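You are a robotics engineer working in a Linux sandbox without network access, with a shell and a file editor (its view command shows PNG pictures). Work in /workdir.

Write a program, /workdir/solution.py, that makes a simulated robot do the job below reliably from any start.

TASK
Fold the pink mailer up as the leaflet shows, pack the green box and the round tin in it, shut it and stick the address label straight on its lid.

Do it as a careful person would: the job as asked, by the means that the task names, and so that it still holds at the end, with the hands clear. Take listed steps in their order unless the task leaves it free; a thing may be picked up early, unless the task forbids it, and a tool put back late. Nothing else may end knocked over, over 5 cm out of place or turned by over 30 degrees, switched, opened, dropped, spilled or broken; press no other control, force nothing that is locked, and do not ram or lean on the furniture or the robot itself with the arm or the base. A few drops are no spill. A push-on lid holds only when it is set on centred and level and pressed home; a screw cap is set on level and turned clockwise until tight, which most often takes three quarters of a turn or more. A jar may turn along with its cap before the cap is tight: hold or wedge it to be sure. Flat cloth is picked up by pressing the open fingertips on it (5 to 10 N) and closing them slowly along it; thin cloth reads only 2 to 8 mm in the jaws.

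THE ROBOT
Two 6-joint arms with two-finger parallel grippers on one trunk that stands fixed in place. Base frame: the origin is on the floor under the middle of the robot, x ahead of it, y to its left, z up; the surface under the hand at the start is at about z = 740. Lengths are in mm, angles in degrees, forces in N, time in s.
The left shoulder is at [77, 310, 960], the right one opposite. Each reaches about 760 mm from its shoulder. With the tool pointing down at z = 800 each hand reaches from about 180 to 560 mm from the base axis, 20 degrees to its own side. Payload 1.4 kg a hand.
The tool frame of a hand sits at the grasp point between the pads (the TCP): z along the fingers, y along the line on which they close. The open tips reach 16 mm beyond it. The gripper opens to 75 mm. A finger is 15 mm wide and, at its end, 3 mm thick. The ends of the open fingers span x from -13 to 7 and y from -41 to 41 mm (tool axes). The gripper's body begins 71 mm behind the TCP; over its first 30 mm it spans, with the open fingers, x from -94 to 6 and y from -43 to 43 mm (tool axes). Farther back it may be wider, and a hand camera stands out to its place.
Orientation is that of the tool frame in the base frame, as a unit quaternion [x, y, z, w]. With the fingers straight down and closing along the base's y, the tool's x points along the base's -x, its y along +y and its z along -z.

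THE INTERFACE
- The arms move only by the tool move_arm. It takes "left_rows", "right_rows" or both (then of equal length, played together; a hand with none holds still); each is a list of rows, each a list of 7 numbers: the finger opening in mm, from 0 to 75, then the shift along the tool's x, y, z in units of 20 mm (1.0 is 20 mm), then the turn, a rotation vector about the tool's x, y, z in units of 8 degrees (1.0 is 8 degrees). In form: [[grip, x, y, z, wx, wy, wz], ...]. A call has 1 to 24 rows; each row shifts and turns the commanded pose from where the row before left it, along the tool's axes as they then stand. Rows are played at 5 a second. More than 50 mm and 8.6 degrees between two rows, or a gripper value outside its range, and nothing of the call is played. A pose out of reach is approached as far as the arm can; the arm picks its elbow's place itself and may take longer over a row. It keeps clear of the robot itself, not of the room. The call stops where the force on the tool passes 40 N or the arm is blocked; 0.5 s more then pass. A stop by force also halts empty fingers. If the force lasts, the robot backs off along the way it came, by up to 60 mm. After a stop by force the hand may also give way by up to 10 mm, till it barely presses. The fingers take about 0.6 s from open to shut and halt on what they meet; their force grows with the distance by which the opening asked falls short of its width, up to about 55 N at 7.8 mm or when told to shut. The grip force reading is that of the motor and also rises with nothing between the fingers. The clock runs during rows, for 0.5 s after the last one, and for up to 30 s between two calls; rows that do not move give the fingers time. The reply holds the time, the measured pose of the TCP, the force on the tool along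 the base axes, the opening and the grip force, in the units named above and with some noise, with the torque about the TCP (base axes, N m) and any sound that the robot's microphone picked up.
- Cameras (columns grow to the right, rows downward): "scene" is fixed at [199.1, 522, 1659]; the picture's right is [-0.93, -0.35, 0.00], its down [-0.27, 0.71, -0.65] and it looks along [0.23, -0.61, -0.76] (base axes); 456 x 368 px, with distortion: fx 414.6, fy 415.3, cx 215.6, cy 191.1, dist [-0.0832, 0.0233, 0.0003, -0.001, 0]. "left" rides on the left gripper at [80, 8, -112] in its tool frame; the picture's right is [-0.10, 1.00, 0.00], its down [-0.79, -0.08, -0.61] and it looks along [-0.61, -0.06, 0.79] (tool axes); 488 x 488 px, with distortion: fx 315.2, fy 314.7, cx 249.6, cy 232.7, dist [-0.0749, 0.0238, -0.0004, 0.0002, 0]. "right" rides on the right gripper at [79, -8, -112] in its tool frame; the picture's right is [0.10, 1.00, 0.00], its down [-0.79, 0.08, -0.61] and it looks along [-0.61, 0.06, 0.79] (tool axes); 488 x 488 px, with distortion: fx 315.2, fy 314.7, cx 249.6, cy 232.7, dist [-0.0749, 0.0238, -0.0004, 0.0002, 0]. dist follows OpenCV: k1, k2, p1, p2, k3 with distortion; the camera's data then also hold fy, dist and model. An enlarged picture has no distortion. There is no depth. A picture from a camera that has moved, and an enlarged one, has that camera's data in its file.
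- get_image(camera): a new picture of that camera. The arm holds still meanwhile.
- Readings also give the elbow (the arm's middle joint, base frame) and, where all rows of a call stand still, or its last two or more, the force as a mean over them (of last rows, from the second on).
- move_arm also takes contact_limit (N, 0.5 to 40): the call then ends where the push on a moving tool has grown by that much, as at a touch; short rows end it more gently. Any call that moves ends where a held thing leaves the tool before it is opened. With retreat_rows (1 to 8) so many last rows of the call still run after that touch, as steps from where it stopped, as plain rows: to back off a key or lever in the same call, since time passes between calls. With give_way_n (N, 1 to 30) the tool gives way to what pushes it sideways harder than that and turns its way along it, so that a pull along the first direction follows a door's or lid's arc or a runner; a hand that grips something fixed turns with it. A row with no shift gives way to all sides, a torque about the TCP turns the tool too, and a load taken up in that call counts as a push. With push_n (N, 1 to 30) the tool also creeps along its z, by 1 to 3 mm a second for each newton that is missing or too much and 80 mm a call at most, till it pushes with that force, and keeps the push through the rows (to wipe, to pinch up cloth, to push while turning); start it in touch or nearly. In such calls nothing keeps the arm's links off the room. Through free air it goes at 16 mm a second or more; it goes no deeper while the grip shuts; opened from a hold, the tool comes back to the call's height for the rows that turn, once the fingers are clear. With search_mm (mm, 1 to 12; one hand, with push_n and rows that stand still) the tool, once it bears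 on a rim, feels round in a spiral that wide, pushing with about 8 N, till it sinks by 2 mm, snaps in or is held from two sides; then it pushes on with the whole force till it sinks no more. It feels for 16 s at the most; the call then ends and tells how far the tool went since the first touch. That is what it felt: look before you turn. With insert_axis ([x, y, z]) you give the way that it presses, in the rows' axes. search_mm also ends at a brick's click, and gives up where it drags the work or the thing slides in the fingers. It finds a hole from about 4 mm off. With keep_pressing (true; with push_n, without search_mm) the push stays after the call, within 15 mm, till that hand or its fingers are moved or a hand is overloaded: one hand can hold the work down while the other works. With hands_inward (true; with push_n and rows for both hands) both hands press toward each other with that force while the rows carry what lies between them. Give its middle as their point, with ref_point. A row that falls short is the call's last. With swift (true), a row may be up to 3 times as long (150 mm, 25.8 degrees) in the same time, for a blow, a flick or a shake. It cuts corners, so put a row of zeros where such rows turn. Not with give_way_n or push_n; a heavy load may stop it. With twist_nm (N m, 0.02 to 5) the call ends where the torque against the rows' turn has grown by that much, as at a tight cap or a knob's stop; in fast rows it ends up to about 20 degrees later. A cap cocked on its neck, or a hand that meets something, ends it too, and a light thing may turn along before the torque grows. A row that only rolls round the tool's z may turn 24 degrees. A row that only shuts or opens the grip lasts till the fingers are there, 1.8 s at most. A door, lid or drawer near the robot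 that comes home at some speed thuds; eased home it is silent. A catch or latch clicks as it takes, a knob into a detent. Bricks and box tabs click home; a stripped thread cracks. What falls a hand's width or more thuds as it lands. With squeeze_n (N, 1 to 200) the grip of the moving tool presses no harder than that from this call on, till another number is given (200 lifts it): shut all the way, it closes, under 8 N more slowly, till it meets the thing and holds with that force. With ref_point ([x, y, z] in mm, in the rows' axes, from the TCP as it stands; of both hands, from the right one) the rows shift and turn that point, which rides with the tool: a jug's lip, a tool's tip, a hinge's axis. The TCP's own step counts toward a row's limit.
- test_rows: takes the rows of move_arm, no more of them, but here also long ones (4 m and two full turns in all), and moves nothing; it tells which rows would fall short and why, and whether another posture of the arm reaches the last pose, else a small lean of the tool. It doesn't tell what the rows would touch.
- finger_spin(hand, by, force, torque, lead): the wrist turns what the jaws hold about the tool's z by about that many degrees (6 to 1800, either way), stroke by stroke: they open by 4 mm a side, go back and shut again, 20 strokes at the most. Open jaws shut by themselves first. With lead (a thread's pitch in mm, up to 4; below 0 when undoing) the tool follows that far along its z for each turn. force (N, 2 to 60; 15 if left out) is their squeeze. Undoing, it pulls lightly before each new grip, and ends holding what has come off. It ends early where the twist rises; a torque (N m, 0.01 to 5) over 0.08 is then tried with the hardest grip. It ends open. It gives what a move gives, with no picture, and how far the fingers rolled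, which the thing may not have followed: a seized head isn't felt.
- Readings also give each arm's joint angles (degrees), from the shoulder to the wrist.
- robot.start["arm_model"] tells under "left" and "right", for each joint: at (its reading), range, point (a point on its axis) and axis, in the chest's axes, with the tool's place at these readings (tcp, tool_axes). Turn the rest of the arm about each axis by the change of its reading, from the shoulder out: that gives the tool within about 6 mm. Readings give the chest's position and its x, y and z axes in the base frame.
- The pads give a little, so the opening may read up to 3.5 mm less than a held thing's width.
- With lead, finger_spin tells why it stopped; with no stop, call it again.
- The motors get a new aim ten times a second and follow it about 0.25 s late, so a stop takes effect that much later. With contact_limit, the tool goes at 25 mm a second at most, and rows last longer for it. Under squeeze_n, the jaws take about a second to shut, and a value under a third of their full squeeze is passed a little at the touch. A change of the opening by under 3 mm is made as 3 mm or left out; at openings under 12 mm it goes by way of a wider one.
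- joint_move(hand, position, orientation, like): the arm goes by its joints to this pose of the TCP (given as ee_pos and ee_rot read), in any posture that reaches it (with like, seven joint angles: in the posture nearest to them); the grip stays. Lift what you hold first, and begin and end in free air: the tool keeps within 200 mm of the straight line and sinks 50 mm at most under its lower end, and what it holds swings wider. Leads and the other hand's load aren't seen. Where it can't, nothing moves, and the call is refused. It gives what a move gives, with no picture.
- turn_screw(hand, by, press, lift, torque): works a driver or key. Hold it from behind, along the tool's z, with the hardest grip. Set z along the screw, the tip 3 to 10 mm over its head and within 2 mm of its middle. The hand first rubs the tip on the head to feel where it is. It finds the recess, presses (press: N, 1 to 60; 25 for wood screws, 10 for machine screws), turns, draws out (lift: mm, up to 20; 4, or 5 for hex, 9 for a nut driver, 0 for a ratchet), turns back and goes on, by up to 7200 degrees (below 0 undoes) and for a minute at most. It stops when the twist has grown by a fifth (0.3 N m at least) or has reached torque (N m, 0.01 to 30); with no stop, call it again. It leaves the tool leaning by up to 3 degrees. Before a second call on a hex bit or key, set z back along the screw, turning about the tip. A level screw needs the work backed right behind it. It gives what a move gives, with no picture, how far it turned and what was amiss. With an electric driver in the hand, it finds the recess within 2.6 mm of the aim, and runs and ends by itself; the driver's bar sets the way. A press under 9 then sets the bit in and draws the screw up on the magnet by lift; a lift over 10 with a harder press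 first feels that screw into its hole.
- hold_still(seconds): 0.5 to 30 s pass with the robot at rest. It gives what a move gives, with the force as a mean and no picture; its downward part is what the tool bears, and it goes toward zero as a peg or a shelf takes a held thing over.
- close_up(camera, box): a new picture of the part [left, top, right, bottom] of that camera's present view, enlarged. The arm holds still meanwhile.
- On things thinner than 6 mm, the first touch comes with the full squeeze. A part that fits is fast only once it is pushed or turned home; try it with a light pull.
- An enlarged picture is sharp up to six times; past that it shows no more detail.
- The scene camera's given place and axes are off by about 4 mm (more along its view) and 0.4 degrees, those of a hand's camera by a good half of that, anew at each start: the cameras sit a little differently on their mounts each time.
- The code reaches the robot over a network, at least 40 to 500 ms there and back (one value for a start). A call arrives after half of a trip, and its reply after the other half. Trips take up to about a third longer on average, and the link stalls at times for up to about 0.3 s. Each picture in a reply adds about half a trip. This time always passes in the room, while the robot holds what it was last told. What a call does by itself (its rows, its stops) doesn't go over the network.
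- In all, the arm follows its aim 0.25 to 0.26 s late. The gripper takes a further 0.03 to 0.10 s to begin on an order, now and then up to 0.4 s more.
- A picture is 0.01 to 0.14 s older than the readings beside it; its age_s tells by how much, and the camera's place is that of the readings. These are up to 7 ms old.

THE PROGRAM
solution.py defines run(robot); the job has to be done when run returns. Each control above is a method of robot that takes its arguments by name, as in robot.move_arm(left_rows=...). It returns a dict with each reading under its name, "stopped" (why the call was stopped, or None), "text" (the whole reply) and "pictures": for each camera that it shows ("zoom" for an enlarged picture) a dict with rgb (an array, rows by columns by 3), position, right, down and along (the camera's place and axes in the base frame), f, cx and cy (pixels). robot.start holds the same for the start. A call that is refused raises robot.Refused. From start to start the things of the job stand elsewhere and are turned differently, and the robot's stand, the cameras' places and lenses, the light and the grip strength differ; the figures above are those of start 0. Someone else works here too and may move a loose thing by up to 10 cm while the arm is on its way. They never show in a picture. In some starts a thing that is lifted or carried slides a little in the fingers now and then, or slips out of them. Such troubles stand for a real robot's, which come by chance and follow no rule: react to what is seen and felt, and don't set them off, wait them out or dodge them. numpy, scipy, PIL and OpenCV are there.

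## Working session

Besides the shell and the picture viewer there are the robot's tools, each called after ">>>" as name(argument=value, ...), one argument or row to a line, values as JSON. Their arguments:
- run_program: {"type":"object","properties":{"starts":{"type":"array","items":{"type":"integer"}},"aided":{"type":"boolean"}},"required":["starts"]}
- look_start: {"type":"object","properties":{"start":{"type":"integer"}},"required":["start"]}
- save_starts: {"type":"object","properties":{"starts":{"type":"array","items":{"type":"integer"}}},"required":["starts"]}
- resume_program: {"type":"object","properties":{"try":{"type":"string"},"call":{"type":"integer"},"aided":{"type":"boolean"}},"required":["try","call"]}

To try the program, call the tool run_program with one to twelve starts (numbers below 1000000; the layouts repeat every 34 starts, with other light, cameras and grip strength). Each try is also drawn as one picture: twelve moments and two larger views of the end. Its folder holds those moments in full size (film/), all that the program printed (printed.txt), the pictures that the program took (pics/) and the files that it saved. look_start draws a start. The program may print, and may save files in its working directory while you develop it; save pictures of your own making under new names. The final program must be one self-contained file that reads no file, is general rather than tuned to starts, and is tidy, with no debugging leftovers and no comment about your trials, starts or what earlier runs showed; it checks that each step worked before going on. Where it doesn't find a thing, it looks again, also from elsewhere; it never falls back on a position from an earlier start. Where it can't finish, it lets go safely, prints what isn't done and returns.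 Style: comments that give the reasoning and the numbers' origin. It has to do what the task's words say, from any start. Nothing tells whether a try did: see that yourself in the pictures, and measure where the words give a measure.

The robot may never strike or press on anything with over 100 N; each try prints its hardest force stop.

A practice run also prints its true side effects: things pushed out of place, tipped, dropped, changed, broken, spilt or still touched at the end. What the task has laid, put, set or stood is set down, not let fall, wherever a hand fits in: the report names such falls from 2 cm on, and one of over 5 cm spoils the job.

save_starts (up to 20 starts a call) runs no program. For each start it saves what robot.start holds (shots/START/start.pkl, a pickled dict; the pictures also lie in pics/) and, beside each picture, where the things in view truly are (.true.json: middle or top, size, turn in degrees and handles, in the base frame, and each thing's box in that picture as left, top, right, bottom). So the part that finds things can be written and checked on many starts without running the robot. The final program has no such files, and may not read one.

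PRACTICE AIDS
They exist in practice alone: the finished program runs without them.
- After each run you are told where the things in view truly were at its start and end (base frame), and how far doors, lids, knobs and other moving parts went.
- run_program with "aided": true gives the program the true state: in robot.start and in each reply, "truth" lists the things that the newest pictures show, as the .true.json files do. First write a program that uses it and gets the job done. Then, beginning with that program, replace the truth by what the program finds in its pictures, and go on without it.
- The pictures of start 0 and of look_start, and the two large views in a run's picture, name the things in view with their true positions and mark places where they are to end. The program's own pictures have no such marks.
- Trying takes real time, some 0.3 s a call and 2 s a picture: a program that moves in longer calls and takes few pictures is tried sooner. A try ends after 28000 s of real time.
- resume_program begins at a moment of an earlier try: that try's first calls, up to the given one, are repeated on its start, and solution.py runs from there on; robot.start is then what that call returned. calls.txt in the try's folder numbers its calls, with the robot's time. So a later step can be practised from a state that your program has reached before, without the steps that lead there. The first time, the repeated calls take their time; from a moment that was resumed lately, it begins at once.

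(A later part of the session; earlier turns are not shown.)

```bash
cd /workdir; cat src/h_ways.py src/i_worker.py src/j_planner.py
```

```text
# ---------------------------------------------------------------------------- the hands' ways
# All are given for the left hand in the mailer's axes; the right hand does the mirror image.
# A crease keeps only a little over half of the angle it was bent to, so each is bent well past
# where it is to stay, and held there some seconds.

def along(angle):
    """The direction this far up from the u axis."""
    return vec(cosd(angle), 0, sind(angle))


def aside(angle):
    """The direction this far up from the v axis."""
    return vec(0, cosd(angle), sind(angle))


def touch(point, R, grip, finger, push=(0, 0, 0)):
    """One fingertip at the point: finger 1 is the rear or outer one, -1 the other."""
    arm = finger * grip / 2 * R[:, 1]
    return At(point - arm, R, grip, push, cross(arm, push))


BACK_CREASE, FRONT_CREASE, LID_CREASE = vec(54, 0, 1.4), vec(-54, 0, 1.4), vec(54, 0, 59.4)
WALL, LID = 58.0, 104.0  # height of the walls, length of the lid


def on_base(wall, press=0.0):
    """Holds the base down, clear of the other hand that raises this wall. While the lid swings over
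    the base, the hand stands on the side flap instead."""
    u, v, az, pitch, grip = {"back": (2, 50, 90, 15, 50), "front": (22, 58, 90, 42, 38), "lid": (-15, 174, 180, 10, 36)}[wall]
    return At((u, v, 6 - press / 8), held(az, pitch), grip, (0, 0, -press))


def pinch(press, tilt=0.0):
    """Lifts the lid of the flat blank by a good 10 degrees, which is as far as friction can be trusted.
    One fingertip presses the base, the other squeezes against the back ear's cut edge, and the hand
    leans over the first. The ear bends up too, so the hand is skewed by 11 degrees to bite with the
    finger's outer corner, which the rising edge cannot slip under.
    Gives the hand's place with open jaws, and the leaning way."""
    edge, across, hold = vec(107.5, 99, CARD / 2), rz(11)[:, 0], -press * UP  # the hand flexes 2 mm beyond it
    inner, upright = edge + UP * CARD / 2 - 70 * across, ry(1.5 + tilt) @ held(101, 3)
    way = []
    for angle, grip in zip(np.linspace(3, 19, 6), (62, 59, 59, 56, 56, 56)):
        span = BACK_CREASE + ry(-angle) @ (edge - BACK_CREASE) - inner
        Q = ry(-1 - atand(span[2], span[0]))
        jaws = Q @ across * (span @ Q @ across) / 2
        way.append(At(inner + jaws - 2 * UP, Q @ upright, grip, hold, cross(-jaws, hold) + cross(span, 2 * along(90 + angle))))
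    return At(inner + 37.5 * across - 5 * UP, upright, 75, hold, cross(-20 * across, hold)), way


def under_lid(back, force=1.0, v=62.0, under=1.4):
    """The lower finger under the lid from the side, with `force` times what it takes to hold the back
    wall at this angle. It reaches past the wing, whose crease is too weak to bear the load. As the lid
    rises the hand rolls, until its jaws stand astride the lid. The lid's own crease gives some 10 degrees."""
    lid = back + force * np.interp(back, [12, 45], [0, 10])
    slant, dip = (np.interp(lid, [12, 40, 65, 85], values) for values in ([-20, 10, 35, 45], [38, 28, 12, 0]))
    point = BACK_CREASE + WALL * along(back) + 64 * along(lid) + under * along(lid - 90) + [0, v, 0]
    return touch(point, ry(-lid) @ rz(-slant) @ held(180, 0, dip - 90), np.interp(lid, [35, 85], [60, 45]), 1,
                 force * np.interp(back, [12, 80], [1, 2.2]) * along(lid + 90))


def on_lid(back, grip, lid=None, press=0.0, bend=0.0):
    """Astride the lid's middle, the back wall and the lid at these angles to the table. The hand presses
    down the wall and bends its foot (N mm); it does both at the lid's crease, which so stays straight."""
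    lid, crease = back if lid is None else lid, BACK_CREASE + WALL * along(back) + [0, 20, 0]
    tip, push = crease + 62 * along(lid) + [0, 42, 0], bend / WALL * along(back + 90) - press * along(back)
    return At(tip, held(90, 45, lid - 90), grip, push, cross(crease - tip, push))


def before_front(angle, force, gap=0.0):
    """The front finger's pad under the front wall's edge, and from 90 degrees on its tip on the wall."""
    depth, lean, pitch, grip = (np.interp(angle, [30, 55, 90, 135], values) for values in
                                ([29, 18, 15, 15], [-40, -14, 2, 10], [20, 35, 35, 35], [75, 50, 36, 36]))
    face, way, finger = along(90 - angle), along(-lean), along(90 - lean)
    point = FRONT_CREASE + [0, 35, 0] + 57.5 * along(180 - angle) - 1.4 * face - gap * way
    point -= depth * (finger if angle < 90 + lean else along(180 - angle))
    way = way + np.clip((face @ finger) / (face @ way), -0.8, 0.8) * finger  # friction carries the rest
    return touch(point, held(90, pitch, -lean), grip, -1, force * way / (way @ face))


def on_front(grip, press=0.0, angle=88):
    """Astride the upright front wall, near its top."""
    return At(FRONT_CREASE + [0, 45, 0] + 36 * along(180 - angle), held(90, 42, 90 - angle), grip, (0, 0, -press))


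def behind_flap(flap, mailer, angle, force=0.0, gap=0.0, reach=38):
    """The shut fingers behind an ear or the wing, `reach` from its crease, to sweep it inward."""
    if flap == "wing":
        root, face, R = LID_CREASE + [0, 77, 55], along(180), held(90, 60)
    else:
        lean, back = np.interp(angle, [0, 70], [5, 0]), flap == "back ear"
        wall = mailer.folds["back"] if back else 180 - mailer.folds["front"]
        root = (BACK_CREASE + 10 * along(wall) if back else FRONT_CREASE + 14 * along(wall)) + [0, 85, 0]
        face, R = along(wall + (90 if back else -90)), held(90, 46 if back else 32, lean)
    out, way = face * sind(angle) + aside(0) * cosd(angle), face * cosd(angle) - aside(0) * sind(angle)
    tip = root + reach * out - (gap + np.interp(angle, [0, 45], [3.9, 6.4])) * way
    return At((*tip[:2], max(tip[2], 12)), R, 0, force * way * [1, 1, 0])  # the finger's corner is 5 mm lower


def way_behind(flap, mailer, angle):
    """The way in along the flap's back; an ear's leads down past the side flap."""
    beyond = behind_flap(flap, mailer, angle - 8, gap=11, reach=73)
    return [beyond.off(0, 0, z) for z in ((15, 5) if flap == "wing" else (65, 22))] + [behind_flap(flap, mailer, angle - 8, gap=11)]


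SIDE_CREASE = vec(0, 88.3, 1.4)


def outer_finger(v, z, lean, grip, push=(0, 0), u=-26, pitch=17, finger=1):
    """For the side wall the hand comes from the front and leans outward; push is inward and upward."""
    return touch(vec(u, v, z), held(180, pitch, -lean), grip, finger, (0, -push[0], push[1]))


def under_side(outer, reach, depth, lean, grip, force=0.0, **where):
    """The outer finger's pad under the side flap, `reach` from its crease, the tip `depth` further in."""
    point = SIDE_CREASE + reach * aside(outer) + 1.4 * aside(outer - 90) - depth * aside(max(outer, 90 - lean))
    return outer_finger(*point[1:], lean, grip, force * vec(sind(outer), cosd(outer)), **where)


def on_side(outer, top, grip, force=0.0, pitch=19):
    """Astride the side flap at the strip that becomes the wall's top."""
    tip = SIDE_CREASE + WALL * aside(outer) + 4.5 * aside(outer + top) - [28, 0, 0]
    return At(tip, held(180, pitch, outer + top - 90), grip, force * aside(outer - 90))


# The outer finger stands the outer wall up while the inner one bends the flap over into the box;
# then the jaws close on both walls, and the inner wall's tabs go home in the base's slots.
ROLL_UP = [outer_finger(178, 120, 35, 10, finger=-1), outer_finger(180, 92, 42, 20, finger=-1),
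           outer_finger(160, 66, 46, 40, finger=-1), outer_finger(153, 28, 46, 50),
           under_side(44, WALL, 15, 46, 50, 1), under_side(60, WALL, 12, 46, 50, 2),
           under_side(75, WALL, 11, 44, 50, 2.5, pitch=20), under_side(90, WALL, 10, 38, 48, 3, u=-20, pitch=22)]
ROLL_IN = [outer_finger(90, z, lean, grip, push, u=-20, pitch=22) for z, lean, grip, push in (
    (45, 20, 44, (2, -2)), (36, 8, 44, (1, -2)), (26, 0, 37, (0, -1.5)), (14, 0, 32, (0, 0)), (14, 0, 20, (0, 0)), (15, 0, 10, (0, 0)))]


def on_roll(z, grip, press=0.0):
    return At((-17, 85, z), held(180, 21), grip, (0, 0, -press))


def on_tuck(tuck, grip, press=0.0, share=0.0, pitch=15):
    """Astride the tuck flap of the upright lid. With share 1 the hand bends the tuck's crease with
    250 N mm, and leans on the lid so that the lid's own crease stays as it is."""
    lid = 90 + 6 * share
    ridge = LID_CREASE + [0, 26, 0] + LID * along(lid)
    tip, push = ridge + 35 * along(lid + tuck), -press * along(lid) - share * along(lid + 90)
    return At(tip, held(90, pitch, lid + tuck - 90), grip, push, cross(ridge - tip, push) - [0, 250 * share, 0])


def over_ridge(lid, tuck, lean, grip, on_tuck=0.0, on_lid=0.0, squeezed=0.0, reach=36):
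    """The jaws over the ridge between lid and tuck, the front fingertip on the tuck. It gives both
    creases these torques (N mm), until the jaws' squeeze takes the tuck's over (squeezed = 1)."""
    bearing = 90 + lid + tuck
    point = LID_CREASE + [0, 26, 0] + LID * along(90 + lid) + reach * along(bearing) + 1.4 * along(bearing - 90)
    across = on_tuck / reach
    lengthwise = (on_lid - across * (reach + LID * cosd(tuck))) / (LID * sind(max(tuck, 20)))
    at = touch(point, held(90, 15, lean), grip, -1, (1 - squeezed) * (across * along(bearing + 90) + lengthwise * along(bearing)))
    return at.but(push=at.push - UP * squeezed * on_lid / max(54 - at.tip[0], 40))


def atop_lid(lid, lean, grip, force):
    """The rear fingertip on the lid, 72 mm from its crease."""
    point = LID_CREASE + [0, 26, 0] + 72 * along(90 + lid) + 1.4 * along(lid)
    return touch(point, held(90, 15, lean), grip, 1, force * along(180 + lid))


# The tuck must point back at the lid by 115 degrees or so to pass inside the front wall.
SHUTTING = [[over_ridge(6, 50, 0, 60, 60, 110), over_ridge(12, 62, 0, 60, 150, 200), over_ridge(18, 76, 0, 60, 230, 230),
             over_ridge(25, 95, -2, 52, 250, 250)],
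            [over_ridge(28, 112, -2, 42, 220, 250, 0.5, 32)] + [over_ridge(34, 118, 2, 34, 220, 230, 1, 32)] * 2,
            [over_ridge(lid, tuck, lean, 34, 250, 200, 1, 32) for lid, tuck, lean in ((48, 118, 16), (60, 118, 28), (71, 116, 36))],
            [atop_lid(72, 25, 48, 3.5), atop_lid(74, 5, 60, 4), atop_lid(80, -4, 60, 4)], [atop_lid(90, -6, 60, 7)]]


def at_label(depth, z, grip, lean=60):
    """In the label's axes: the fingertips this far in from its near edge, the hand laid back."""
    return At((depth - 40, 0, z), held(90, 0, lean), grip)


# ---------------------------------------------------------------------------- getting about

def mirrored(side, az, pitch=0.0, lean=0.0):
    """held() for the left hand, or its mirror image for the right."""
    return held(SIGN[side] * az, pitch, SIGN[side] * lean)


def shortfall(value, wanted):
    return np.maximum(wanted - value, 0)


class Worker:
    """The hands, with what is known of the mailer and the bench, and safe ways to move them."""

    def __init__(self, robot):
        self.hands, self.mailer = Hands(robot), None
        self.bench = Bench(np.full(len(Bench.CELLS), 90.0))
        self.load = {side: np.zeros((0, 4)) for side in SIDES}  # spheres of what a hand holds, in its axes

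    def gaps(self, side, q, grip):
        """An arm's gaps to the table, the stand, the other arm, the bench's things and the mailer."""
        chain = self.hands.arm[side].real(q)
        load = self.load[side][:, :3] @ inverse(chain[1]) + chain[0][:, None]
        spheres = np.concatenate([hand_at(*chain[:2], grip), np.dstack([load, np.tile(self.load[side][:, 3], (len(q), 1))]),
                                  links_at(*chain)], 1)
        return np.stack([(spheres[..., 2] - spheres[..., 3]).min(1) - TABLE,
                         body_gap(arm_at(self.hands.arm[side].chain(q), grip)),
                         sphere_gap(spheres, self.hands.spheres(OTHER[side])) - 10,
                         self.bench.gap(spheres),
                         self.mailer.gap(spheres) if self.mailer else np.full(len(q), 99)], 1)

    def play(self, tracks, **options):
        """Plays tracks to their end. Card that springs out of the jaws stops a call like a thing that is
        lost; then both hands take their ways up again, and the pictures tell later what came of it."""
        hands = self.hands
        for _ in range(4):
            ways = {side: tracks[side].way if side in tracks else [hands.goal[side]] for side in SIDES}
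            left, why = hands.play(tracks, **options)
            if not why:
                for side in tracks:
                    if not hands.goal[side].push.any() and self.gaps(side, hands.joints(side)[None], [hands.width(side)]).min() > 3:
                        hands.retrim(side)
                return
            if "left the tool" not in why:
                break
            done = max(len(track.way) for track in tracks.values()) - left
            tracks = {side: hands.track(side, way[min(done, len(way) - 1):], 200) for side, way in ways.items()}
        raise Failed(why)

    def go(self, side, way, speed=120, **options):
        self.play({side: self.hands.track(side, way, speed)}, **options)

    def haul(self, side, at, speed, within):
        """Goes to a point against friction. What the soft arm falls short by is added to its aim."""
        lead = np.zeros(3)
        for _ in range(4):
            self.go(side, [at.but(tip=at.tip + lead)], speed)
            miss = (at.tip - self.hands.pose(side)[0]) * [1, 1, 0]
            if norm(miss) < within:
                break
            lead += miss * min(1, 15 / norm(miss))

    def travel(self, side, goal):
        """Takes a hand through free air, by its joints: directly, or by a detour if that is clearer."""
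        hands, arm, start = self.hands, self.hands.arm[side], self.hands.goal[side]
        best = None
        for x, y, z in ((0, 0, 0), (0, 0, 50), (0, 60, 40), (0, 0, 120), (0, 130, 70), (50, 60, 100), (-60, 60, 110),
                        (0, 70, 190), (0, 200, 140), (60, 0, 200), (-100, 0, 80), (-120, 60, 150), (-150, 160, 120)):
            detour = [start.off(x, SIGN[side] * y, z), goal.off(x, SIGN[side] * y, z)]
            for vias in ([detour[:1], detour[1:], detour] if z else [[]]):
                way = [start] + vias + [goal]
                corners = arm.solve(stack(way, "tip"), stack(way, "R"))
                if vias and arm.margin(corners[1:-1]).min() < 2:
                    continue
                # A row takes at most 45 mm, or 11 degrees of a joint.
                steps = np.maximum(norm(np.diff(stack(way, "tip"), axis=0)) / 45, np.abs(np.diff(corners, axis=0)).max(1) / 11)
                marks = np.r_[0, np.cumsum(np.ceil(steps + 1e-3))]
                rows = np.arange(marks[-1] + 1)
                q = np.stack([np.interp(rows, marks, joint) for joint in corners.T], 1)
                grip = np.interp(rows, [0, marks[-1]], [start.grip, goal.grip])
                # 25 mm all round, but near its ends no more than they have.
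                gaps = self.gaps(side, q, grip)
                wanted = np.minimum(np.minimum(gaps[0] + 5 * rows[:, None], gaps[-1] + 5 * rows[::-1, None]) - 3, 25)
                lack = shortfall(gaps, wanted).max()
                if best is None or len(rows) + 1.5 * lack < best[0]:
                    best = len(rows) + 1.5 * lack, lack, q[1:], grip[1:], shortfall(gaps, np.minimum(wanted, 0)).max()
            if best[1] < 4:
                break
        _, _, q, grip, clash = best
        if clash > 5 or arm.margin(q[-1]) < -8:
            raise Failed(f"the {side} hand has no free way to {np.round(goal.tip)}")
        p, R = arm.real(q)[:2]
        self.play({side: Track(arm, [At(*pose) for pose in zip(p + TIP * R[..., 2], R, grip)][:-1] + [goal.off()], q)})
        if side in hands.adrift:
            hands.anchor(side)

    def face(self, side, target, az, pitch, lean=0, distance=340):
        """Takes a hand to a free pose, as near to this one as may be, from which its camera sees the
        target. The gripper fills the picture's lower part, so the aim is 24 degrees off the tool's axis."""
        k = grid([0, -20, 20], [1, 0.6, 0.2], [1, 0.85, 1.2], [0, -60, 60], [0, 60, 120])
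        R = mirrored(side, az + k[:, 0], pitch * k[:, 1], lean * k[:, 1])
        tips = target + np.c_[k[:, 3], SIGN[side] * k[:, 4], 0 * k[:, 4]]
        tips -= apply(R, vec(80, 0, -112 - TIP) + np.outer(distance * k[:, 2], [-0.41, 0, 0.91]))
        q = self.hands.arm[side].solve(tips, R)
        cost = np.abs(k - k[0]) @ [0.15, 10, 15, 0.06, 0.06] + 3 * shortfall(self.hands.arm[side].margin(q), 8)
        near = cost.argsort()[:60]
        lack = shortfall(self.gaps(side, q[near], np.full(len(near), 75.0)), 25).sum(1)
        best = near[(cost[near] + 2 * lack).argmin()]
        with suppress(Failed):  # the view from where the hand gets to may still serve
            self.travel(side, At(tips[best], R[best], 75))

    def park(self, side):
        self.travel(side, At((270, 390 * SIGN[side], TABLE + 220), mirrored(side, 180, 8), 75))

    def find_blank(self):
        """Looks for the flat blank all over the bench with both hands' cameras, if need be from
        several places. Gives the sights that show it."""
        places = grid(np.arange(170, 500, 22), np.arange(-220, 240, 22), np.arange(-56, 57, 8))
        for x, y, az in ((300, 210, 105), (240, 230, 135), (370, 230, 95), (300, 330, 95)):
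            for side in sorted(SIDES, key=lambda side: SIGN[side] * self.hands.goal[side].tip[1]):
                self.travel(side, At((x, SIGN[side] * y, TABLE + 230), mirrored(side, az, 10), 75))
            views = [self.hands.view(side) for side in SIDES]
            for view in views:
                self.mailer = search([view], Mailer((0, 0, TABLE), np.eye(3)), places)
                if self.sight(view)[1].support > 0.7:
                    return [self.sight(view) for view in views]
        raise Failed("the flat mailer is nowhere to be seen")

    def sight(self, view):
        """A hand's view with the flat blank fitted to it, free in all six ways."""
        guess = search([view], self.mailer, around(self.mailer.place, 40, 8, 6, 3))
        return view, fit([view], guess, free=(25, 25, 25, 5, 5, 5), gates=(20, 16, 12, 9, 6, 4, 3, 2, 1.5))

    def settle(self, sights):
        """Calibrates the arms with these sights, and fits the blank to each of them anew."""
        place, misfits = calibrate(self.hands.arm, [s for s in sights if s[1].support > 0.6], self.mailer.place)
        self.mailer = self.mailer.placed(*place)
        for k, (view, _) in enumerate(sights):
            view.eye, view.R = self.hands.arm[view.side].camera(view.joints, view.mount)
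            sights[k] = view, fit([view], self.mailer, free=(25, 25, 25, 5, 5, 5))
        for side in SIDES:
            self.hands.goal[side] = At(*self.hands.pose(side), self.hands.goal[side].grip)
        return misfits

    def learn_arms(self):
        """The hands lie degrees off from where the motors read them. The flat blank is a pattern of known
        size, so views of it from postures like those of the work tell the joints' errors."""
        hands, sights = self.hands, self.find_blank()
        self.settle(sights)
        self.bench = Bench(90 + 2 * ((Bench.CELLS - self.mailer.at(270, 0, 0)) @ self.mailer.R[:, 0]).clip(0))

        def watch(sides):
            for side in sides:
                self.face(side, self.mailer.at(30, 60 * SIGN[side], 0), 115, 18, distance=380)

        for side in SIDES:
            self.park(OTHER[side])
            for pose in ((90, 32, -28), (100, 3, -35), (60, 12, 5), (90, 32, 35), (100, 0, 45), (135, 10, 15),
                         (180, 8, 30), (185, 22, 0), (180, 12, -42)):
                self.face(side, self.mailer.at(45, 0, 0), *pose)
                sights.append(self.sight(hands.view(side)))
            self.settle(sights)
        self.park("right")
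        watch(SIDES)
        sights += [self.sight(hands.view(side)) for side in SIDES]
        self.settle(sights)
        return sights, self.settle(sights)


# ---------------------------------------------------------------------------- choosing places

LOOSE = ("green box", "tin")


def level(places):
    """Origins on the table and yaws of places (x, y, yaw)."""
    return np.concatenate([places[..., :2], np.full(places.shape[:-1] + (1,), TABLE)], -1), places[..., 2]


def balls(points, radius):
    return np.concatenate([points, np.full(points.shape[:-1] + (1,), radius)], -1)


class Planner(Worker):
    """Finds where the work can be done. Costs are squares of what is missing of a margin: 100 means
    that a joint is at its stop, or that the arm touches something."""

    def strain(self, side, at, skip=()):
        """The cost of a way point, or of a stack of them."""
        arm = self.hands.arm[side]
        q = arm.solve(at.tip, at.R, rounds=1)
        aim = q + arm.lead(q, at.push, at.twist)
        return (shortfall(np.minimum(arm.margin(q), arm.margin(aim)), 10) ** 2
                + shortfall(body_gap(arm_at(arm.chain(aim), at.grip)), 20) ** 2 / 4
                + shortfall(self.bench.gap(arm_at(arm.real(q), at.grip), skip), 20) ** 2 / 4)

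    def cost_here(self, needs, skip=()):
        return sum(self.strain(side, at.into(side, self.mailer.origin, self.mailer.yaw), skip) for side, at in needs)

    def outline(self, places):
        """Points of the mailer's rim if it stood at these places."""
        origins, yaws = level(places)
        rim = (self.mailer.points("rim")[::4] - self.mailer.origin) @ self.mailer.R
        return balls(rim @ inverse(rz(yaws)) + origins[..., None, :], 0)

    def place_costs(self, places, needs, skip):
        """`needs` lists (hand, way point) for the work to come."""
        here, (origins, yaws) = self.mailer.place, level(places)
        cost = sum(self.strain(side, at.into(side, origins, yaws), skip) for side, at in needs)
        # On its way the mailer comes no nearer to anything than it is now, or than 12 mm.
        wanted = min(self.bench.gap(self.outline(here), skip), 12)
        for share, gap in ((0.3, wanted), (0.65, wanted), (1, 12)):
            cost += shortfall(self.bench.gap(self.outline(here + share * (places - here)), skip), gap) ** 2 / 2
        # The base must have the table under it.
        cost += shortfall(places[:, 0] - 54 * cosd(yaws) - 88 * np.abs(sind(yaws)), self.bench.edge + 5) ** 2 / 4
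        # The flat blank can only be dragged, which hardly turns it.
        cost += (10 if self.mailer.folds["back"] < 30 else 0.1) * np.abs(yaws - here[2])
        return cost + 0.04 * norm(places[:, :2] - here[:2]) + (yaws / 12) ** 2

    def best_place(self, needs, skip=()):
        """The place for the mailer and its cost; it stays where it is unless a move gains something."""
        here = self.mailer.place
        staying = self.place_costs(here[None], needs, skip)[0]
        if staying < 15:
            return here, staying
        places = grid(np.arange(260, 420, 30), np.arange(-150, 151, 37.5), np.r_[-24:25:12, here[2]])
        for reach, swing in ((20, 8), (8, 3)):
            places = around(places[self.place_costs(places, needs, skip).argmin()], reach, reach, swing, swing)
        costs = self.place_costs(places, needs, skip)
        return (here, staying) if staying < costs.min() + 12 else (places[costs.argmin()], costs.min())

    def room(self, place, needs):
        """Spheres that fill what the mailer and the hands take up for this work."""
        here = self.mailer.place
        hands = [at.into(side, *level(place)) for side, at in needs]
        return np.vstack([self.outline(here + share * (place - here)) for share in (0.3, 0.65, 1)]
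                         + [hand_at(at.tip - TIP * at.R[:, 2], at.R, at.grip) for at in hands])

    def best_slide(self, name, room):
        """How the left hand best slides a loose thing to where it is in easy reach and out of `room`:
        its fingertips' pose on top of the thing, and the shift."""
        block, shoulder = self.bench.blocks[name], self.hands.arm["left"].points[0]
        top = block.at(0, 0, block.size[2] / 2 - 2)
        shifts = np.c_[grid(np.arange(240, 560, 25), np.arange(100, 520, 25)), np.full(13 * 17, top[2])] - top
        body = balls(block.centre + np.outer([-0.5, 0, 0.5], rz(block.yaw)[:, 0]) * (block.size[0] - block.size[1]), 24)
        cost = 0.03 * norm(shifts) + shortfall(440, norm((top + shifts - shoulder)[:, :2])) ** 2 / 25
        cost += shortfall(top[0] + shifts[:, 0], self.bench.edge + 70) ** 2 / 4
        for share in np.linspace(0.2, 1, 5):
            moved = body + balls(share * shifts, 0)[:, None]
            for gap, now in ((self.bench.gap(moved, [name]), self.bench.gap(body, [name])), (self.mailer.gap(moved), self.mailer.gap(body))):
                cost += shortfall(gap, 25 if share == 1 else min(now, 10)) ** 2 / 2
        cost += shortfall(sphere_gap(moved, room), 45) ** 2 / 8
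        best = None
        for az, pitch in grid([110, 145, 180, 215], [5, 22, 40]):
            at = At(top, held(az, pitch), 22, (0, 0, -5))
            total = cost + self.strain("left", at, [name]) + self.strain("left", at.but(tip=top + shifts, R=np.tile(at.R, (len(shifts), 1, 1))), [name])
            if best is None or total.min() < best[0]:
                best = total.min(), at, shifts[total.argmin()]
        return best[1:]

    def best_grip(self, name):
        """The left hand's best pose for gripping a loose thing, its pitch, and its cost."""
        block = self.bench.blocks[name]
        bearings, pitches = ((block.yaw + vec(0, 180), [0, 10, 20, 30]) if name == "green box" else (np.arange(60, 271, 15), [20]))
        ways = grid(bearings, pitches)
        at = At(np.tile([*block.centre[:2], TABLE + 4], (len(ways), 1)), held(*ways.T), 66)
        cost = self.strain("left", at, [name]) + self.strain("left", at.but(tip=at.tip + 70 * UP), [name]) + 0.2 * ways[:, 1]
        cost += shortfall(self.mailer.gap(hand_at(at.tip - TIP * at.R[..., 2], at.R, at.grip)), 10) ** 2
        k = cost.argmin()
        return At(at.tip[k], at.R[k], at.grip), ways[k, 1], cost[k]
```

```bash
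cd /workdir; for s in 240 243 247 248 252 253 257 264 265 268 269 271; do echo "== $s"; grep -a 'STOP\|FAILED\|would meet\|blocked\|INSIDE\|LABEL\|CHOSE' runs/101_start$s/log.txt | cut -c1-170 | head -14; done | head -150
```

```text
== 240
   CHOSE 0 left [368.   25.5  -3. ] cost 104 [(1, 'l', 27), (3, 'l', 67)]
    ! stopped in row 11 (right hand): the arm was blocked (hand on something outside); the commanded pose is now the measured one
#115 158.9 raise_front/hold_base R11 at [ 32.  -41.7  14.4] d [10.  16.3 11.1] r [ 3.9 -1.8 -0.1] F [ 1.2  0.3 -0.4] w 37.0 stopped in row 11 (right hand): the arm was bl
   PRINT raising the front wall: stopped in row 11 (right hand): the arm was blocked (hand on something outside); the commanded pose is now the measured one
    ! right hand out of reach, approached as far as the arm can: row 1 (row 1: the arm would meet the robot's body; short by 10.0 mm and 0.0 degrees)
#208 317.1 fold_ears/sweep R2 at [-119.2 -122.5   64.1] d [ 0.3 -1.2 28.9] r [ 0.2  0.1 -0.1] F [-1.6 -3.4  0.9] w 0.0 out of reach, approached as far as the arm can: row
   PRINT folding the right ears in: out of reach, approached as far as the arm can: row 1 (row 1: the arm would meet the robot's body; short by 10.0 mm and 0.0 degrees)
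    ! right hand out of reach, approached as far as the arm can: row 1 (row 1: the arm would meet the robot's body; short by 6.0 mm and 0.0 degrees)
#223 335.0 fold_ears/sweep R2 at [-120.4 -122.3   62.3] d [-0.8 -1.1 27.2] r [-0.2  0.1 -0.2] F [ 0.7 -1.1  3.4] w 0.0 out of reach, approached as far as the arm can: row
   PRINT folding the right ears in: out of reach, approached as far as the arm can: row 1 (row 1: the arm would meet the robot's body; short by 6.0 mm and 0.0 degrees)
    ! right hand out of reach, approached as far as the arm can: row 2 (row 2: the arm would meet the robot's body; short by 22.0 mm and 0.0 degrees)
#238 352.9 fold_ears/sweep R2 at [-120.9 -122.3   57.3] d [-1.2 -1.4 22.2] r [-0.4  0.  -0.1] F [1.2 0.  0.9] w 0.0 out of reach, approached as far as the arm can: row 2 
   PRINT folding the right ears in: out of reach, approached as far as the arm can: row 2 (row 2: the arm would meet the robot's body; short by 22.0 mm and 0.0 degrees)
===== FAILED folding the right ears in
== 243
===== FAILED the mailer cannot be made out
   PRINT FAILED the mailer cannot be made out
== 247
   CHOSE 0 right [380.  12. -27.] cost 31 [(3, 'r', 18)]
    ! stopped in row 11 (right hand): the arm was blocked (hand on something outside); the commanded pose is now the measured one
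#125 186.8 raise_front/hold_base R11 at [ 25.5 -43.2  13. ] d [ 3.5 14.8  9.8] r [ 3.4 -0.5 -0.2] F [1.5 0.2 0.1] w 37.5 stopped in row 11 (right hand): the arm was block
   PRINT raising the front wall: stopped in row 11 (right hand): the arm was blocked (hand on something outside); the commanded pose is now the measured one
===== FAILED raising the front wall
   PRINT FAILED raising the front wall
== 248
    ! stopped in row 11 (left hand): the arm was blocked (hand on something outside); the commanded pose is now the measured one
#148 246.4 raise_front/hold_base L11 at [28.  43.1 15.9] d [  6.  -14.9  12.7] r [-4.  -0.5  0.8] F [1.1 0.  1.4] w 37.0 stopped in row 11 (left hand): the arm was blocke
   PRINT raising the front wall: stopped in row 11 (left hand): the arm was blocked (hand on something outside); the commanded pose is now the measured one
    ! stopped in row 11 (left hand): the arm was blocked (hand on something outside); the commanded pose is now the measured one
#170 285.7 raise_front/hold_base L11 at [26.8 40.8 17.6] d [  4.8 -17.2  14.4] r [-4.4 -0.4  0.7] F [-0.4  1.1  0.9] w 37.0 stopped in row 11 (left hand): the arm was blo
   PRINT raising the front wall: stopped in row 11 (left hand): the arm was blocked (hand on something outside); the commanded pose is now the measured one
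    ! stopped in row 11 (left hand): the arm was blocked (hand on something outside); the commanded pose is now the measured one
#192 325.3 raise_front/hold_base L11 at [26.9 40.8 16.8] d [  4.9 -17.2  13.6] r [-4.6 -0.4  1. ] F [-0.2  0.3  2. ] w 37.0 stopped in row 11 (left hand): the arm was blo
   PRINT raising the front wall: stopped in row 11 (left hand): the arm was blocked (hand on something outside); the commanded pose is now the measured one
===== FAILED raising the front wall
   PRINT FAILED raising the front wall
== 252
   CHOSE 0 left [358. -47.  -3.] cost 24 [(1, 'l', 11)]
    ! right hand out of reach, approached as far as the arm can: row 3 (row 3: the arm would meet the robot's body; short by 5.0 mm and 1.0 degrees)
#225 370.4 seat_tabs/seat_tabs R5 at [-21.2 -87.2  23.7] d [-4.2 -2.2  2.7] r [-0.6  1.   0.2] F [-1.2 -0.7 24. ] w 8.6 out of reach, approached as far as the arm can: ro
   PRINT rolling the right wall: out of reach, approached as far as the arm can: row 3 (row 3: the arm would meet the robot's body; short by 5.0 mm and 1.0 degrees)
    ! right hand out of reach, approached as far as the arm can: row 1 (row 1: the arm would meet the robot's body; short by 8.0 mm and 2.0 degrees)
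#227 373.5 recover/let_go R7 at [-20.1 -86.4  24.9] d [ 28.4   0.2 -89. ] r [ 0.1 -0.2  0. ] F [-2.  -0.3 23.5] w 8.6 out of reach, approached as far as the arm can: row 
   INSIDE green box False
   INSIDE green box True
   INSIDE tin False
   INSIDE tin True
   LABEL None
   LABEL [ 4. -1.  0.]
   LABEL [ 4. -1.  0.]
   LABEL [4. 0. 0.]
== 253
   CHOSE 0 left [390.   84.5  35. ] cost 137 []
    ! left hand out of reach, approached as far as the arm can: row 17 (row 17: the arm would meet the robot's body; short by 11.0 mm and 10.0 degrees)
#92 125.4 _run_code/raise_back L18 at [-23.9  65.8  88.2] d [14.   3.8  9.6] r [4.4 9.7 2.7] F [-2.4  9.1 10.8] w 2.5 g 51 out of reach, approached as far as the arm can:
   PRINT raising the back wall: out of reach, approached as far as the arm can: row 17 (row 17: the arm would meet the robot's body; short by 11.0 mm and 10.0 degrees)
===== FAILED raising the front wall
   PRINT FAILED raising the front wall
== 257
    ! right hand out of reach, approached as far as the arm can: row 4 (row 4: the arm would meet the robot's body; short by 6.0 mm and 1.0 degrees)
#60 64.9 lay_out/hold_base R6 at [  0.1 -52.4   3.2] d [-1.9 -2.4 -1.6] r [-0.3  0.3 -0.2] F [-1.   0.8  2.6] w 50.4 out of reach, approached as far as the arm can: row 4
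   PRINT raising the back wall: out of reach, approached as far as the arm can: row 4 (row 4: the arm would meet the robot's body; short by 6.0 mm and 1.0 degrees)
    ! right hand out of reach, approached as far as the arm can: row 1 (row 1: the arm would meet the robot's body; short by 6.0 mm and 1.0 degrees)
#61 65.8 recover/let_go R7 at [ -0.2 -51.9   3.1] d [ -0.6  20.8 -92.4] r [-0.   0.   0.1] F [0.6 0.1 4.5] w 50.4 out of reach, approached as far as the arm can: row 1 (r
    ! right hand out of reach, approached as far as the arm can: row 4 (row 4: the arm would meet the robot's body; short by 7.0 mm and 1.0 degrees)
#71 78.2 lay_out/hold_base R6 at [ -0.8 -51.9   2.8] d [-2.8 -1.9 -1.9] r [-0.3  0.3 -0.1] F [0.2 0.  2.4] w 50.4 out of reach, approached as far as the arm can: row 4 (r
   PRINT raising the back wall: out of reach, approached as far as the arm can: row 4 (row 4: the arm would meet the robot's body; short by 7.0 mm and 1.0 degrees)
    ! right hand out of reach, approached as far as the arm can: row 1 (row 1: the arm would meet the robot's body; short by 5.0 mm and 1.0 degrees)
#72 79.0 recover/let_go R7 at [ -0.5 -51.7   2.9] d [  0.   20.6 -92.4] r [ 0.1 -0.1  0. ] F [-0.2 -0.8  2.7] w 50.4 out of reach, approached as far as the arm can: row 1
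    ! right hand out of reach, approached as far as the arm can: row 5 (row 5: the arm would meet the robot's body; short by 7.0 mm and 1.0 degrees)
#82 91.5 lay_out/hold_base R6 at [  0.9 -52.    2.7] d [-1.1 -2.  -2. ] r [-0.1  0.3 -0.2] F [-0.8 -0.3  5.4] w 50.0 out of reach, approached as far as the arm can: row 5
   PRINT raising the back wall: out of reach, approached as far as the arm can: row 5 (row 5: the arm would meet the robot's body; short by 7.0 mm and 1.0 degrees)
    ! right hand out of reach, approached as far as the arm can: row 1 (row 1: the arm would meet the robot's body; short by 4.0 mm and 1.0 degrees)
== 264
   INSIDE green box False
   INSIDE green box True
   INSIDE tin False
   INSIDE tin True
   LABEL None
   LABEL [ 4. -2.  0.]
   LABEL [ 4. -2.  0.]
   LABEL [ 2. -2.  0.]
== 265
   CHOSE 0 left [430.  124.5  16. ] cost 204 [(0, 'r', 26), (3, 'l', 96)]
   CHOSE 3 left [320. 178.  -9.] cost 108 [(1, 'r', 72), (4, 'r', 26)]
   CHOSE 3 left [320. 178.  -9.] cost 103 [(1, 'r', 72), (4, 'r', 26)]
   CHOSE 4 left [380.   17.5 -12. ] cost 262 [(1, 'l', 19), (4, 'r', 44), (5, 'r', 46)]
    ! right hand out of reach, approached as far as the arm can: row 2 (row 2: the arm would meet the robot's body; short by 17.0 mm and 0.0 degrees)
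#233 371.9 _run_code/bend_side R3 at [ -27.3 -209.    71.4] d [-1.3 -0.3 39.6] r [-0.1  0.1 -0.1] F [-0.2  0.5  1.3] w 55.8 out of reach, approached as far as the arm can
   PRINT bending the right flap: out of reach, approached as far as the arm can: row 2 (row 2: the arm would meet the robot's body; short by 17.0 mm and 0.0 degrees)
   CHOSE 4 left [372.   25.5  -9. ] cost 214 [(4, 'r', 16), (5, 'r', 89)]
    ! right hand out of reach, approached as far as the arm can: row 2 (row 2: the arm would meet the robot's body; short by 15.0 mm and 0.0 degrees)
#250 394.4 _run_code/bend_side R3 at [ -25.5 -209.3   69.1] d [ 0.5 -0.5 37.2] r [-0.2 -0.1 -0.2] F [-0.4 -0.3  1.7] w 55.8 out of reach, approached as far as the arm can
   PRINT bending the right flap: out of reach, approached as far as the arm can: row 2 (row 2: the arm would meet the robot's body; short by 15.0 mm and 0.0 degrees)
   CHOSE 4 left [372.   25.5  -9. ] cost 197 [(4, 'r', 16), (5, 'r', 89)]
    ! right hand out of reach, approached as far as the arm can: row 2 (row 2: the arm would meet the robot's body; short by 15.0 mm and 0.0 degrees)
#267 416.8 _run_code/bend_side R3 at [ -27.3 -210.6   68.5] d [-1.3 -1.9 36.6] r [-0.1  0.4 -0.4] F [-0.1  1.1  4.8] w 56.4 out of reach, approached as far as the arm can
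== 268
   CHOSE 0 left [ 350.  -120.5    0. ] cost 30 [(1, 'l', 10), (3, 'l', 17)]
    ! left hand out of reach, approached as far as the arm can: row 7 (row 7: the arm would meet the robot's body; short by 4.0 mm and 1.0 degrees)
#130 175.7 travel/travel L7 at [-115.4   55.5   71.6] d [0.7 3.4 0.4] r [-0.3  1.   1.1] F [ 0.3 -0.6  3.4] out of reach, approached as far as the arm can: row 7 (row 7: 
   ! travel: out of reach, approached as far as the arm can: row 7 (row 7: the arm would meet the robot's body; short by 4.0 mm and 1.0 degrees) margin 38 gaps [ 45.6  18
   PRINT raising the front wall: out of reach, approached as far as the arm can: row 7 (row 7: the arm would meet the robot's body; short by 4.0 mm and 1.0 degrees)
   INSIDE green box False
   INSIDE green box True
   INSIDE tin False
   INSIDE tin True
   LABEL None
   LABEL [-3. -2.  0.]
   LABEL [-3. -2.  0.]
   LABEL [-6. -1.  0.]
== 269
   CHOSE 0 left [408.  95.  35.] cost 21 []
    ! right hand out of reach, approached as far as the arm can: row 2 (row 2: the arm would meet the robot's body; short by 21.0 mm and 0.0 degrees)
#218 365.1 fold_ears/sweep R2 at [-115.7 -130.6   56.5] d [-1.  -1.8 21.2] r [-0.  0. -0.] F [ 0.  -0.5  0.3] w 0.0 out of reach, approached as far as the arm can: row 2 
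   PRINT folding the right ears in: out of reach, approached as far as the arm can: row 2 (row 2: the arm would meet the robot's body; short by 21.0 mm and 0.0 degrees)
    ! right hand out of reach, approached as far as the arm can: row 2 (row 2: the arm would meet the robot's body; short by 13.0 mm and 0.0 degrees)
#233 386.9 fold_ears/sweep R2 at [-110.7 -134.2   48.9] d [ 0.4 -0.7 13.5] r [-0.1  0.1 -0. ] F [-0.6  0.3  2.3] w 0.0 out of reach, approached as far as the arm can: row
   PRINT folding the right ears in: out of reach, approached as far as the arm can: row 2 (row 2: the arm would meet the robot's body; short by 13.0 mm and 0.0 degrees)
===== FAILED folding the right ears in
   PRINT FAILED folding the right ears in
== 271
   CHOSE 0 left [370.  20.   0.] cost 149 [(0, 'r', 39), (3, 'l', 68)]
    ! stopped in row 11 (right hand): the arm was blocked (hand on something outside); the commanded pose is now the measured one
#168 223.9 raise_front/hold_base R11 at [ 27.7 -48.7  10.5] d [5.7 9.3 7.2] r [ 2.9 -0.8 -0.4] F [ 0.4 -0.   1.5] w 37.1 stopped in row 11 (right hand): the arm was block
   PRINT raising the front wall: stopped in row 11 (right hand): the arm was blocked (hand on something outside); the commanded pose is now the measured one
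    ! stopped in row 11 (right hand): the arm was blocked (hand on something outside); the commanded pose is now the measured one
#191 257.3 raise_front/hold_base R11 at [ 26.5 -46.4  11.3] d [ 4.5 11.6  8. ] r [ 2.9 -1.  -0.5] F [-0.1  0.   0.1] w 39.1 stopped in row 11 (right hand): the arm was bl
   PRINT raising the front wall: stopped in row 11 (right hand): the arm was blocked (hand on something outside); the commanded pose is now the measured one
    ! stopped in row 11 (right hand): the arm was blocked (hand on something outside); the commanded pose is now the measured one
#214 289.9 raise_front/hold_base R11 at [ 26.9 -47.   12. ] d [ 4.9 11.   8.7] r [ 2.9 -0.4 -0.4] F [-0.4 -0.   1.2] w 37.1 stopped in row 11 (right hand): the arm was bl
   PRINT raising the front wall: stopped in row 11 (right hand): the arm was blocked (hand on something outside); the commanded pose is now the measured one
===== FAILED raising the front wall
   PRINT FAILED raising the front wall
```

```bash
cd /workdir; cat src/z_dev.py | head -120
```

```text
# ---------------------------------------------------------------- development aids
import pickle, os, sys, time, glob, traceback, json
np.set_printoptions(precision=1, suppress=True, linewidth=220)
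_log = open('log.txt', 'w', buffering=1)
def log(*a): _log.write(' '.join(map(str, a)) + '\n')
NAMES = {'front':'front wall','back':'back wall','lid':'lid','tuck':'tuck flap'}
SHORT = {'front':'F','back':'B','lid':'lid','tuck':'tuck'}
for _s in SIDES:
    for _a,_b,_k in (('front ear','front ear','fe'),('back ear','back ear','be'),('outer','outer wall','o'),('top','wall top','t'),('inner','inner wall','i'),('wing','lid wing','w')):
        NAMES[f'{_s} {_a}'] = f'{_s} {_b}'; SHORT[f'{_s} {_a}'] = _s[0].upper()+_k
class Dev: fresh = set(); moved = 0; job = None; truth = {}; n = 0; gauge = None; t = 0; shots = 0
def true_place():
    m = Dev.truth.get('pink mailer')
    return None if m is None else gauged(vec(*m['centre'][:2], m['yaw'] + 90))
def gauged(p):
    if Dev.gauge is None: return p
    a, b = Dev.gauge; d = rz(b[2] - a[2])[:2, :2] @ (p[:2] - a[:2]) + b[:2]
    return vec(*d, p[2] + b[2] - a[2])
def true_folds(): return {k: Dev.truth['pink mailer ' + n]['now'] for k, n in NAMES.items() if 'pink mailer ' + n in Dev.fresh}
def fold_line(f): return ' '.join(f'{SHORT[k]}={v:.0f}' for k, v in f.items() if k in SHORT and abs(v) > 0.6)
def truth_line():
    m = Dev.truth.get('pink mailer')
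    return (f"{true_place()} tilt {m['tilt']} " if m else '') + fold_line(true_folds()) + ' ?' + ','.join(SHORT[k] for k in NAMES if k not in true_folds())
class Counting:
    def __init__(s, robot): s._r = robot; s.start = robot.start; s.Refused = robot.Refused
    def __getattr__(s, k):
        f = getattr(s._r, k)
        def g(**kw):
            try: r = f(**kw)
            except s.Refused as e: log('    ! refused', k, str(e)[:200]); raise
            Dev.n += 1; Dev.t = r.get('t', Dev.t)
            if 't' in r: Dev.moved = Dev.n
            if 't' in r and k not in ('get_image', 'close_up'): Dev.fresh = set()
            if r.get('truth') is not None and r.get('pictures'): Dev.truth.update({t['name']: t for t in r['truth']}); Dev.fresh = Dev.fresh | {t['name'] for t in r['truth']}
            if k in ('move_arm', 'joint_move', 'hold_still'):
                for line in r['text'].split('\n'):
                    if not line.startswith(('t:', 'stops so far', 'left_', 'right_', 'left joints', 'right joints', 'chest')): log('    !', line[:230])
            return r
        return g
_play = Hands.play
def _logged_play(self, tracks, **options):
    out = _play(self, tracks, **options); m = Dev.job.mailer if Dev.job else None
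    o, M = (m.origin, m.R) if m else (np.zeros(3), np.eye(3))
    where = [f.name for f in traceback.extract_stack()[:-1] if f.name not in ('play', 'move', '<module>', 'run', 'main', 'do', '<lambda>', 'go', 'reach', 'insist', 'face', 'dev_run')][-2:]
    for s, tr in tracks.items():
        p, Rr = self.pose(s); a = tr.way[-1]
        log(f"#{Dev.n} {self.reply['t']} {'/'.join(where)} {s[0].upper()}{len(tr.way)} at {M.T@(p-o)} d {M.T@(p-a.tip)} r {M.T@turn_of(Rr@a.R.T)} F {M.T@self.reply[s+'_contact_force']}{' w %.1f' % self.width(s) if a.grip < 74 else ''}{' g %.0f' % self.reply[s+'_grip_force'] if a.grip < 1 and self.width(s) > 1 else ''}", out[1] or '')
        LAGS.append((s, tr.aims[-1], self.joints(s), tr.aims[-1] - tr.aims[max(-2, -len(tr.aims))], norm(a.push), self.trim[s], self.slack[s], where[-1], Dev.n))
    return out
LAGS = []
Hands.play = _logged_play
def scene_shot(j, tag='', half=190, centre=None):
    sc = Dev.scene; d = np.array([sc['right'], sc['down'], sc['along']]) @ ((j.mailer.at(20, 0, 50) if centre is None else centre) - sc['position'])
    x, y, w = sc['cx'] + sc['f']*d[0]/d[2], sc['cy'] + sc['f']*d[1]/d[2], sc['f']*half/d[2]
    r = j.hands.robot.close_up(camera='scene', box=[max(0,x-w), max(0,y-w*.8), min(455,x+w), min(367,y+w*.8)])
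    cv2.imwrite(f'v{Dev.n:03d}{tag}.jpg', r['pictures']['zoom']['rgb'][..., ::-1]); log(f'#{Dev.n}   >> {tag}', truth_line())
def slim(view):
    d = dict(vars(view))
    for k in ('tint', 'pink', 'dark', 'border', 'votes', 'tree'): d.pop(k, None)
    return d
def begin(robot, cls):
    Dev.scene = {k: v for k, v in robot.start['pictures']['scene'].items() if k != 'rgb'}
    Dev.truth = {t['name']: t for t in robot.start.get('truth') or []}
    Dev.job = cls(Counting(robot)); return Dev.job

DRY = bool(os.environ.get('DRY'))
class Pk(pickle.Pickler):
    def persistent_id(s, o):
        if isinstance(o, type) and o.__module__ == Job.__module__: return o.__name__
        if isinstance(o, Counting): return 'robot'
        if isinstance(o, View): return ('view', slim(o))
def unpk(path, robot):
    class U(pickle.Unpickler):
        def persistent_load(s, k):
            if not isinstance(k, tuple): return robot if k == 'robot' else globals()[k]
            d = k[1]; return View(dict(rgb=d['rgb'], position=d['eye'], right=d['R'][:, 0], down=d['R'][:, 1], along=d['R'][:, 2], f=d['focal'][0], fy=d['focal'][1], cx=d['middle'][0], cy=d['middle'][1], dist=d['dist']), d['robot'])
    return U(open(path, 'rb')).load()
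def thing_truth(name):
    t = Dev.truth.get({'tin': 'round tin', 'label': 'address label'}.get(name, name))
    return None if t is None else vec(*gauged(vec(*t['centre'][:2], t['yaw'] + 90 * (name == 'label'))), t['centre'][2])
class DevJob(Job):
    cheat = True; extra = False
    def look(self, side, az=125):
        if DRY:
            self.face(side, self.mailer.at(20, 0, 30), az, 15, distance=400); M_[0] = self.mailer; return
        return super().look(side, az)
    def measure(self, views):
        prior = self.mailer; t0 = time.process_time()
        got = Job.measure(self, views); side = views[0].side; dt = time.process_time() - t0
        rec = dict(n=Dev.n, step=Dev.step, views=[slim(v) for v in views], prior=(prior.place, prior.folds), holds=dict(self.holds), worked=set(self.worked), locked=set(self.locked))
        if Dev.aided:
            if len(true_folds()) < len(NAMES): self.hands.robot.get_image(camera='scene')
            tp, tf = true_place(), true_folds(); tp[2] = prior.yaw + wrap(tp[2] - prior.yaw, 180)
            rec['truth'] = tp, tf, Dev.truth['pink mailer']['tilt'], Dev.truth['pink mailer']['centre'][2]
            bad = {SHORT[k]: round(got.folds[k] - v) for k, v in tf.items() if abs(got.folds[k] - v) > 5}
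            log(f'#{Dev.n} LOOK {side[0]} sup {got.support:.2f} err', np.round(got.place - tp), str(bad).replace("'", ''), 'moved', np.round(tp - prior.place), 'true', truth_line(), f'| {dt:.1f}s')
        else: log(f'#{Dev.n} LOOK {side[0]} sup {got.support:.2f} moved', np.round(got.place - prior.place), got.place, fold_line(got.folds), f'| {dt:.1f}s')
        rec['got'] = got.place, got.folds
        for v in rec['views']: v['rgb'] = cv2.imencode('.png', v['rgb'])[1]
        pickle.dump(rec, open(f'look{Dev.n:04d}.pkl', 'wb'))
        return got
    def seat_tabs(self, side): return super().seat_tabs(side) or DRY
    def gone(self, block): return not DRY and super().gone(block)
    def inside(self, name):
        if DRY: self.look('left', 100); return name not in self.bench.blocks
        out = super().inside(name); log('   INSIDE', name, out); return out
    def label_on_lid(self):
        if DRY: Dev.lab = getattr(Dev, 'lab', 0) + 1; return vec(0, 0, 0) if Dev.lab > 1 else None
        out = super().label_on_lid(); log('   LABEL', out); return out
    def peek(self, tag=''):
        if tag == 'held' and not DRY: pickle.dump(dict(view=slim(self.hands.view('right')), pose=self.hands.pose('right'), place=self.mailer.place), open('held.pkl', 'wb')); return
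        if DRY or not Dev.aided: return
        if tag: return scene_shot(self, tag)
        im = self.hands.robot.get_image(camera='scene')['pictures']['scene']['rgb']; log(f'#{Dev.n}   >>', truth_line())
        sc = Dev.scene; d = np.array([sc['right'], sc['down'], sc['along']]) @ (self.mailer.at(20, 0, 70) - sc['position'])
        x, y = int(np.clip(sc['cx'] + sc['f']*d[0]/d[2], 95, 360)), int(np.clip(sc['cy'] + sc['f']*d[1]/d[2], 85, 282))
        cv2.imwrite(f'v{Dev.n:03d}.jpg', cv2.resize(np.asarray(im)[y-85:y+85, x-95:x+95, ::-1], None, fx=2.5, fy=2.5, interpolation=cv2.INTER_CUBIC))
    def find(self, name):
```

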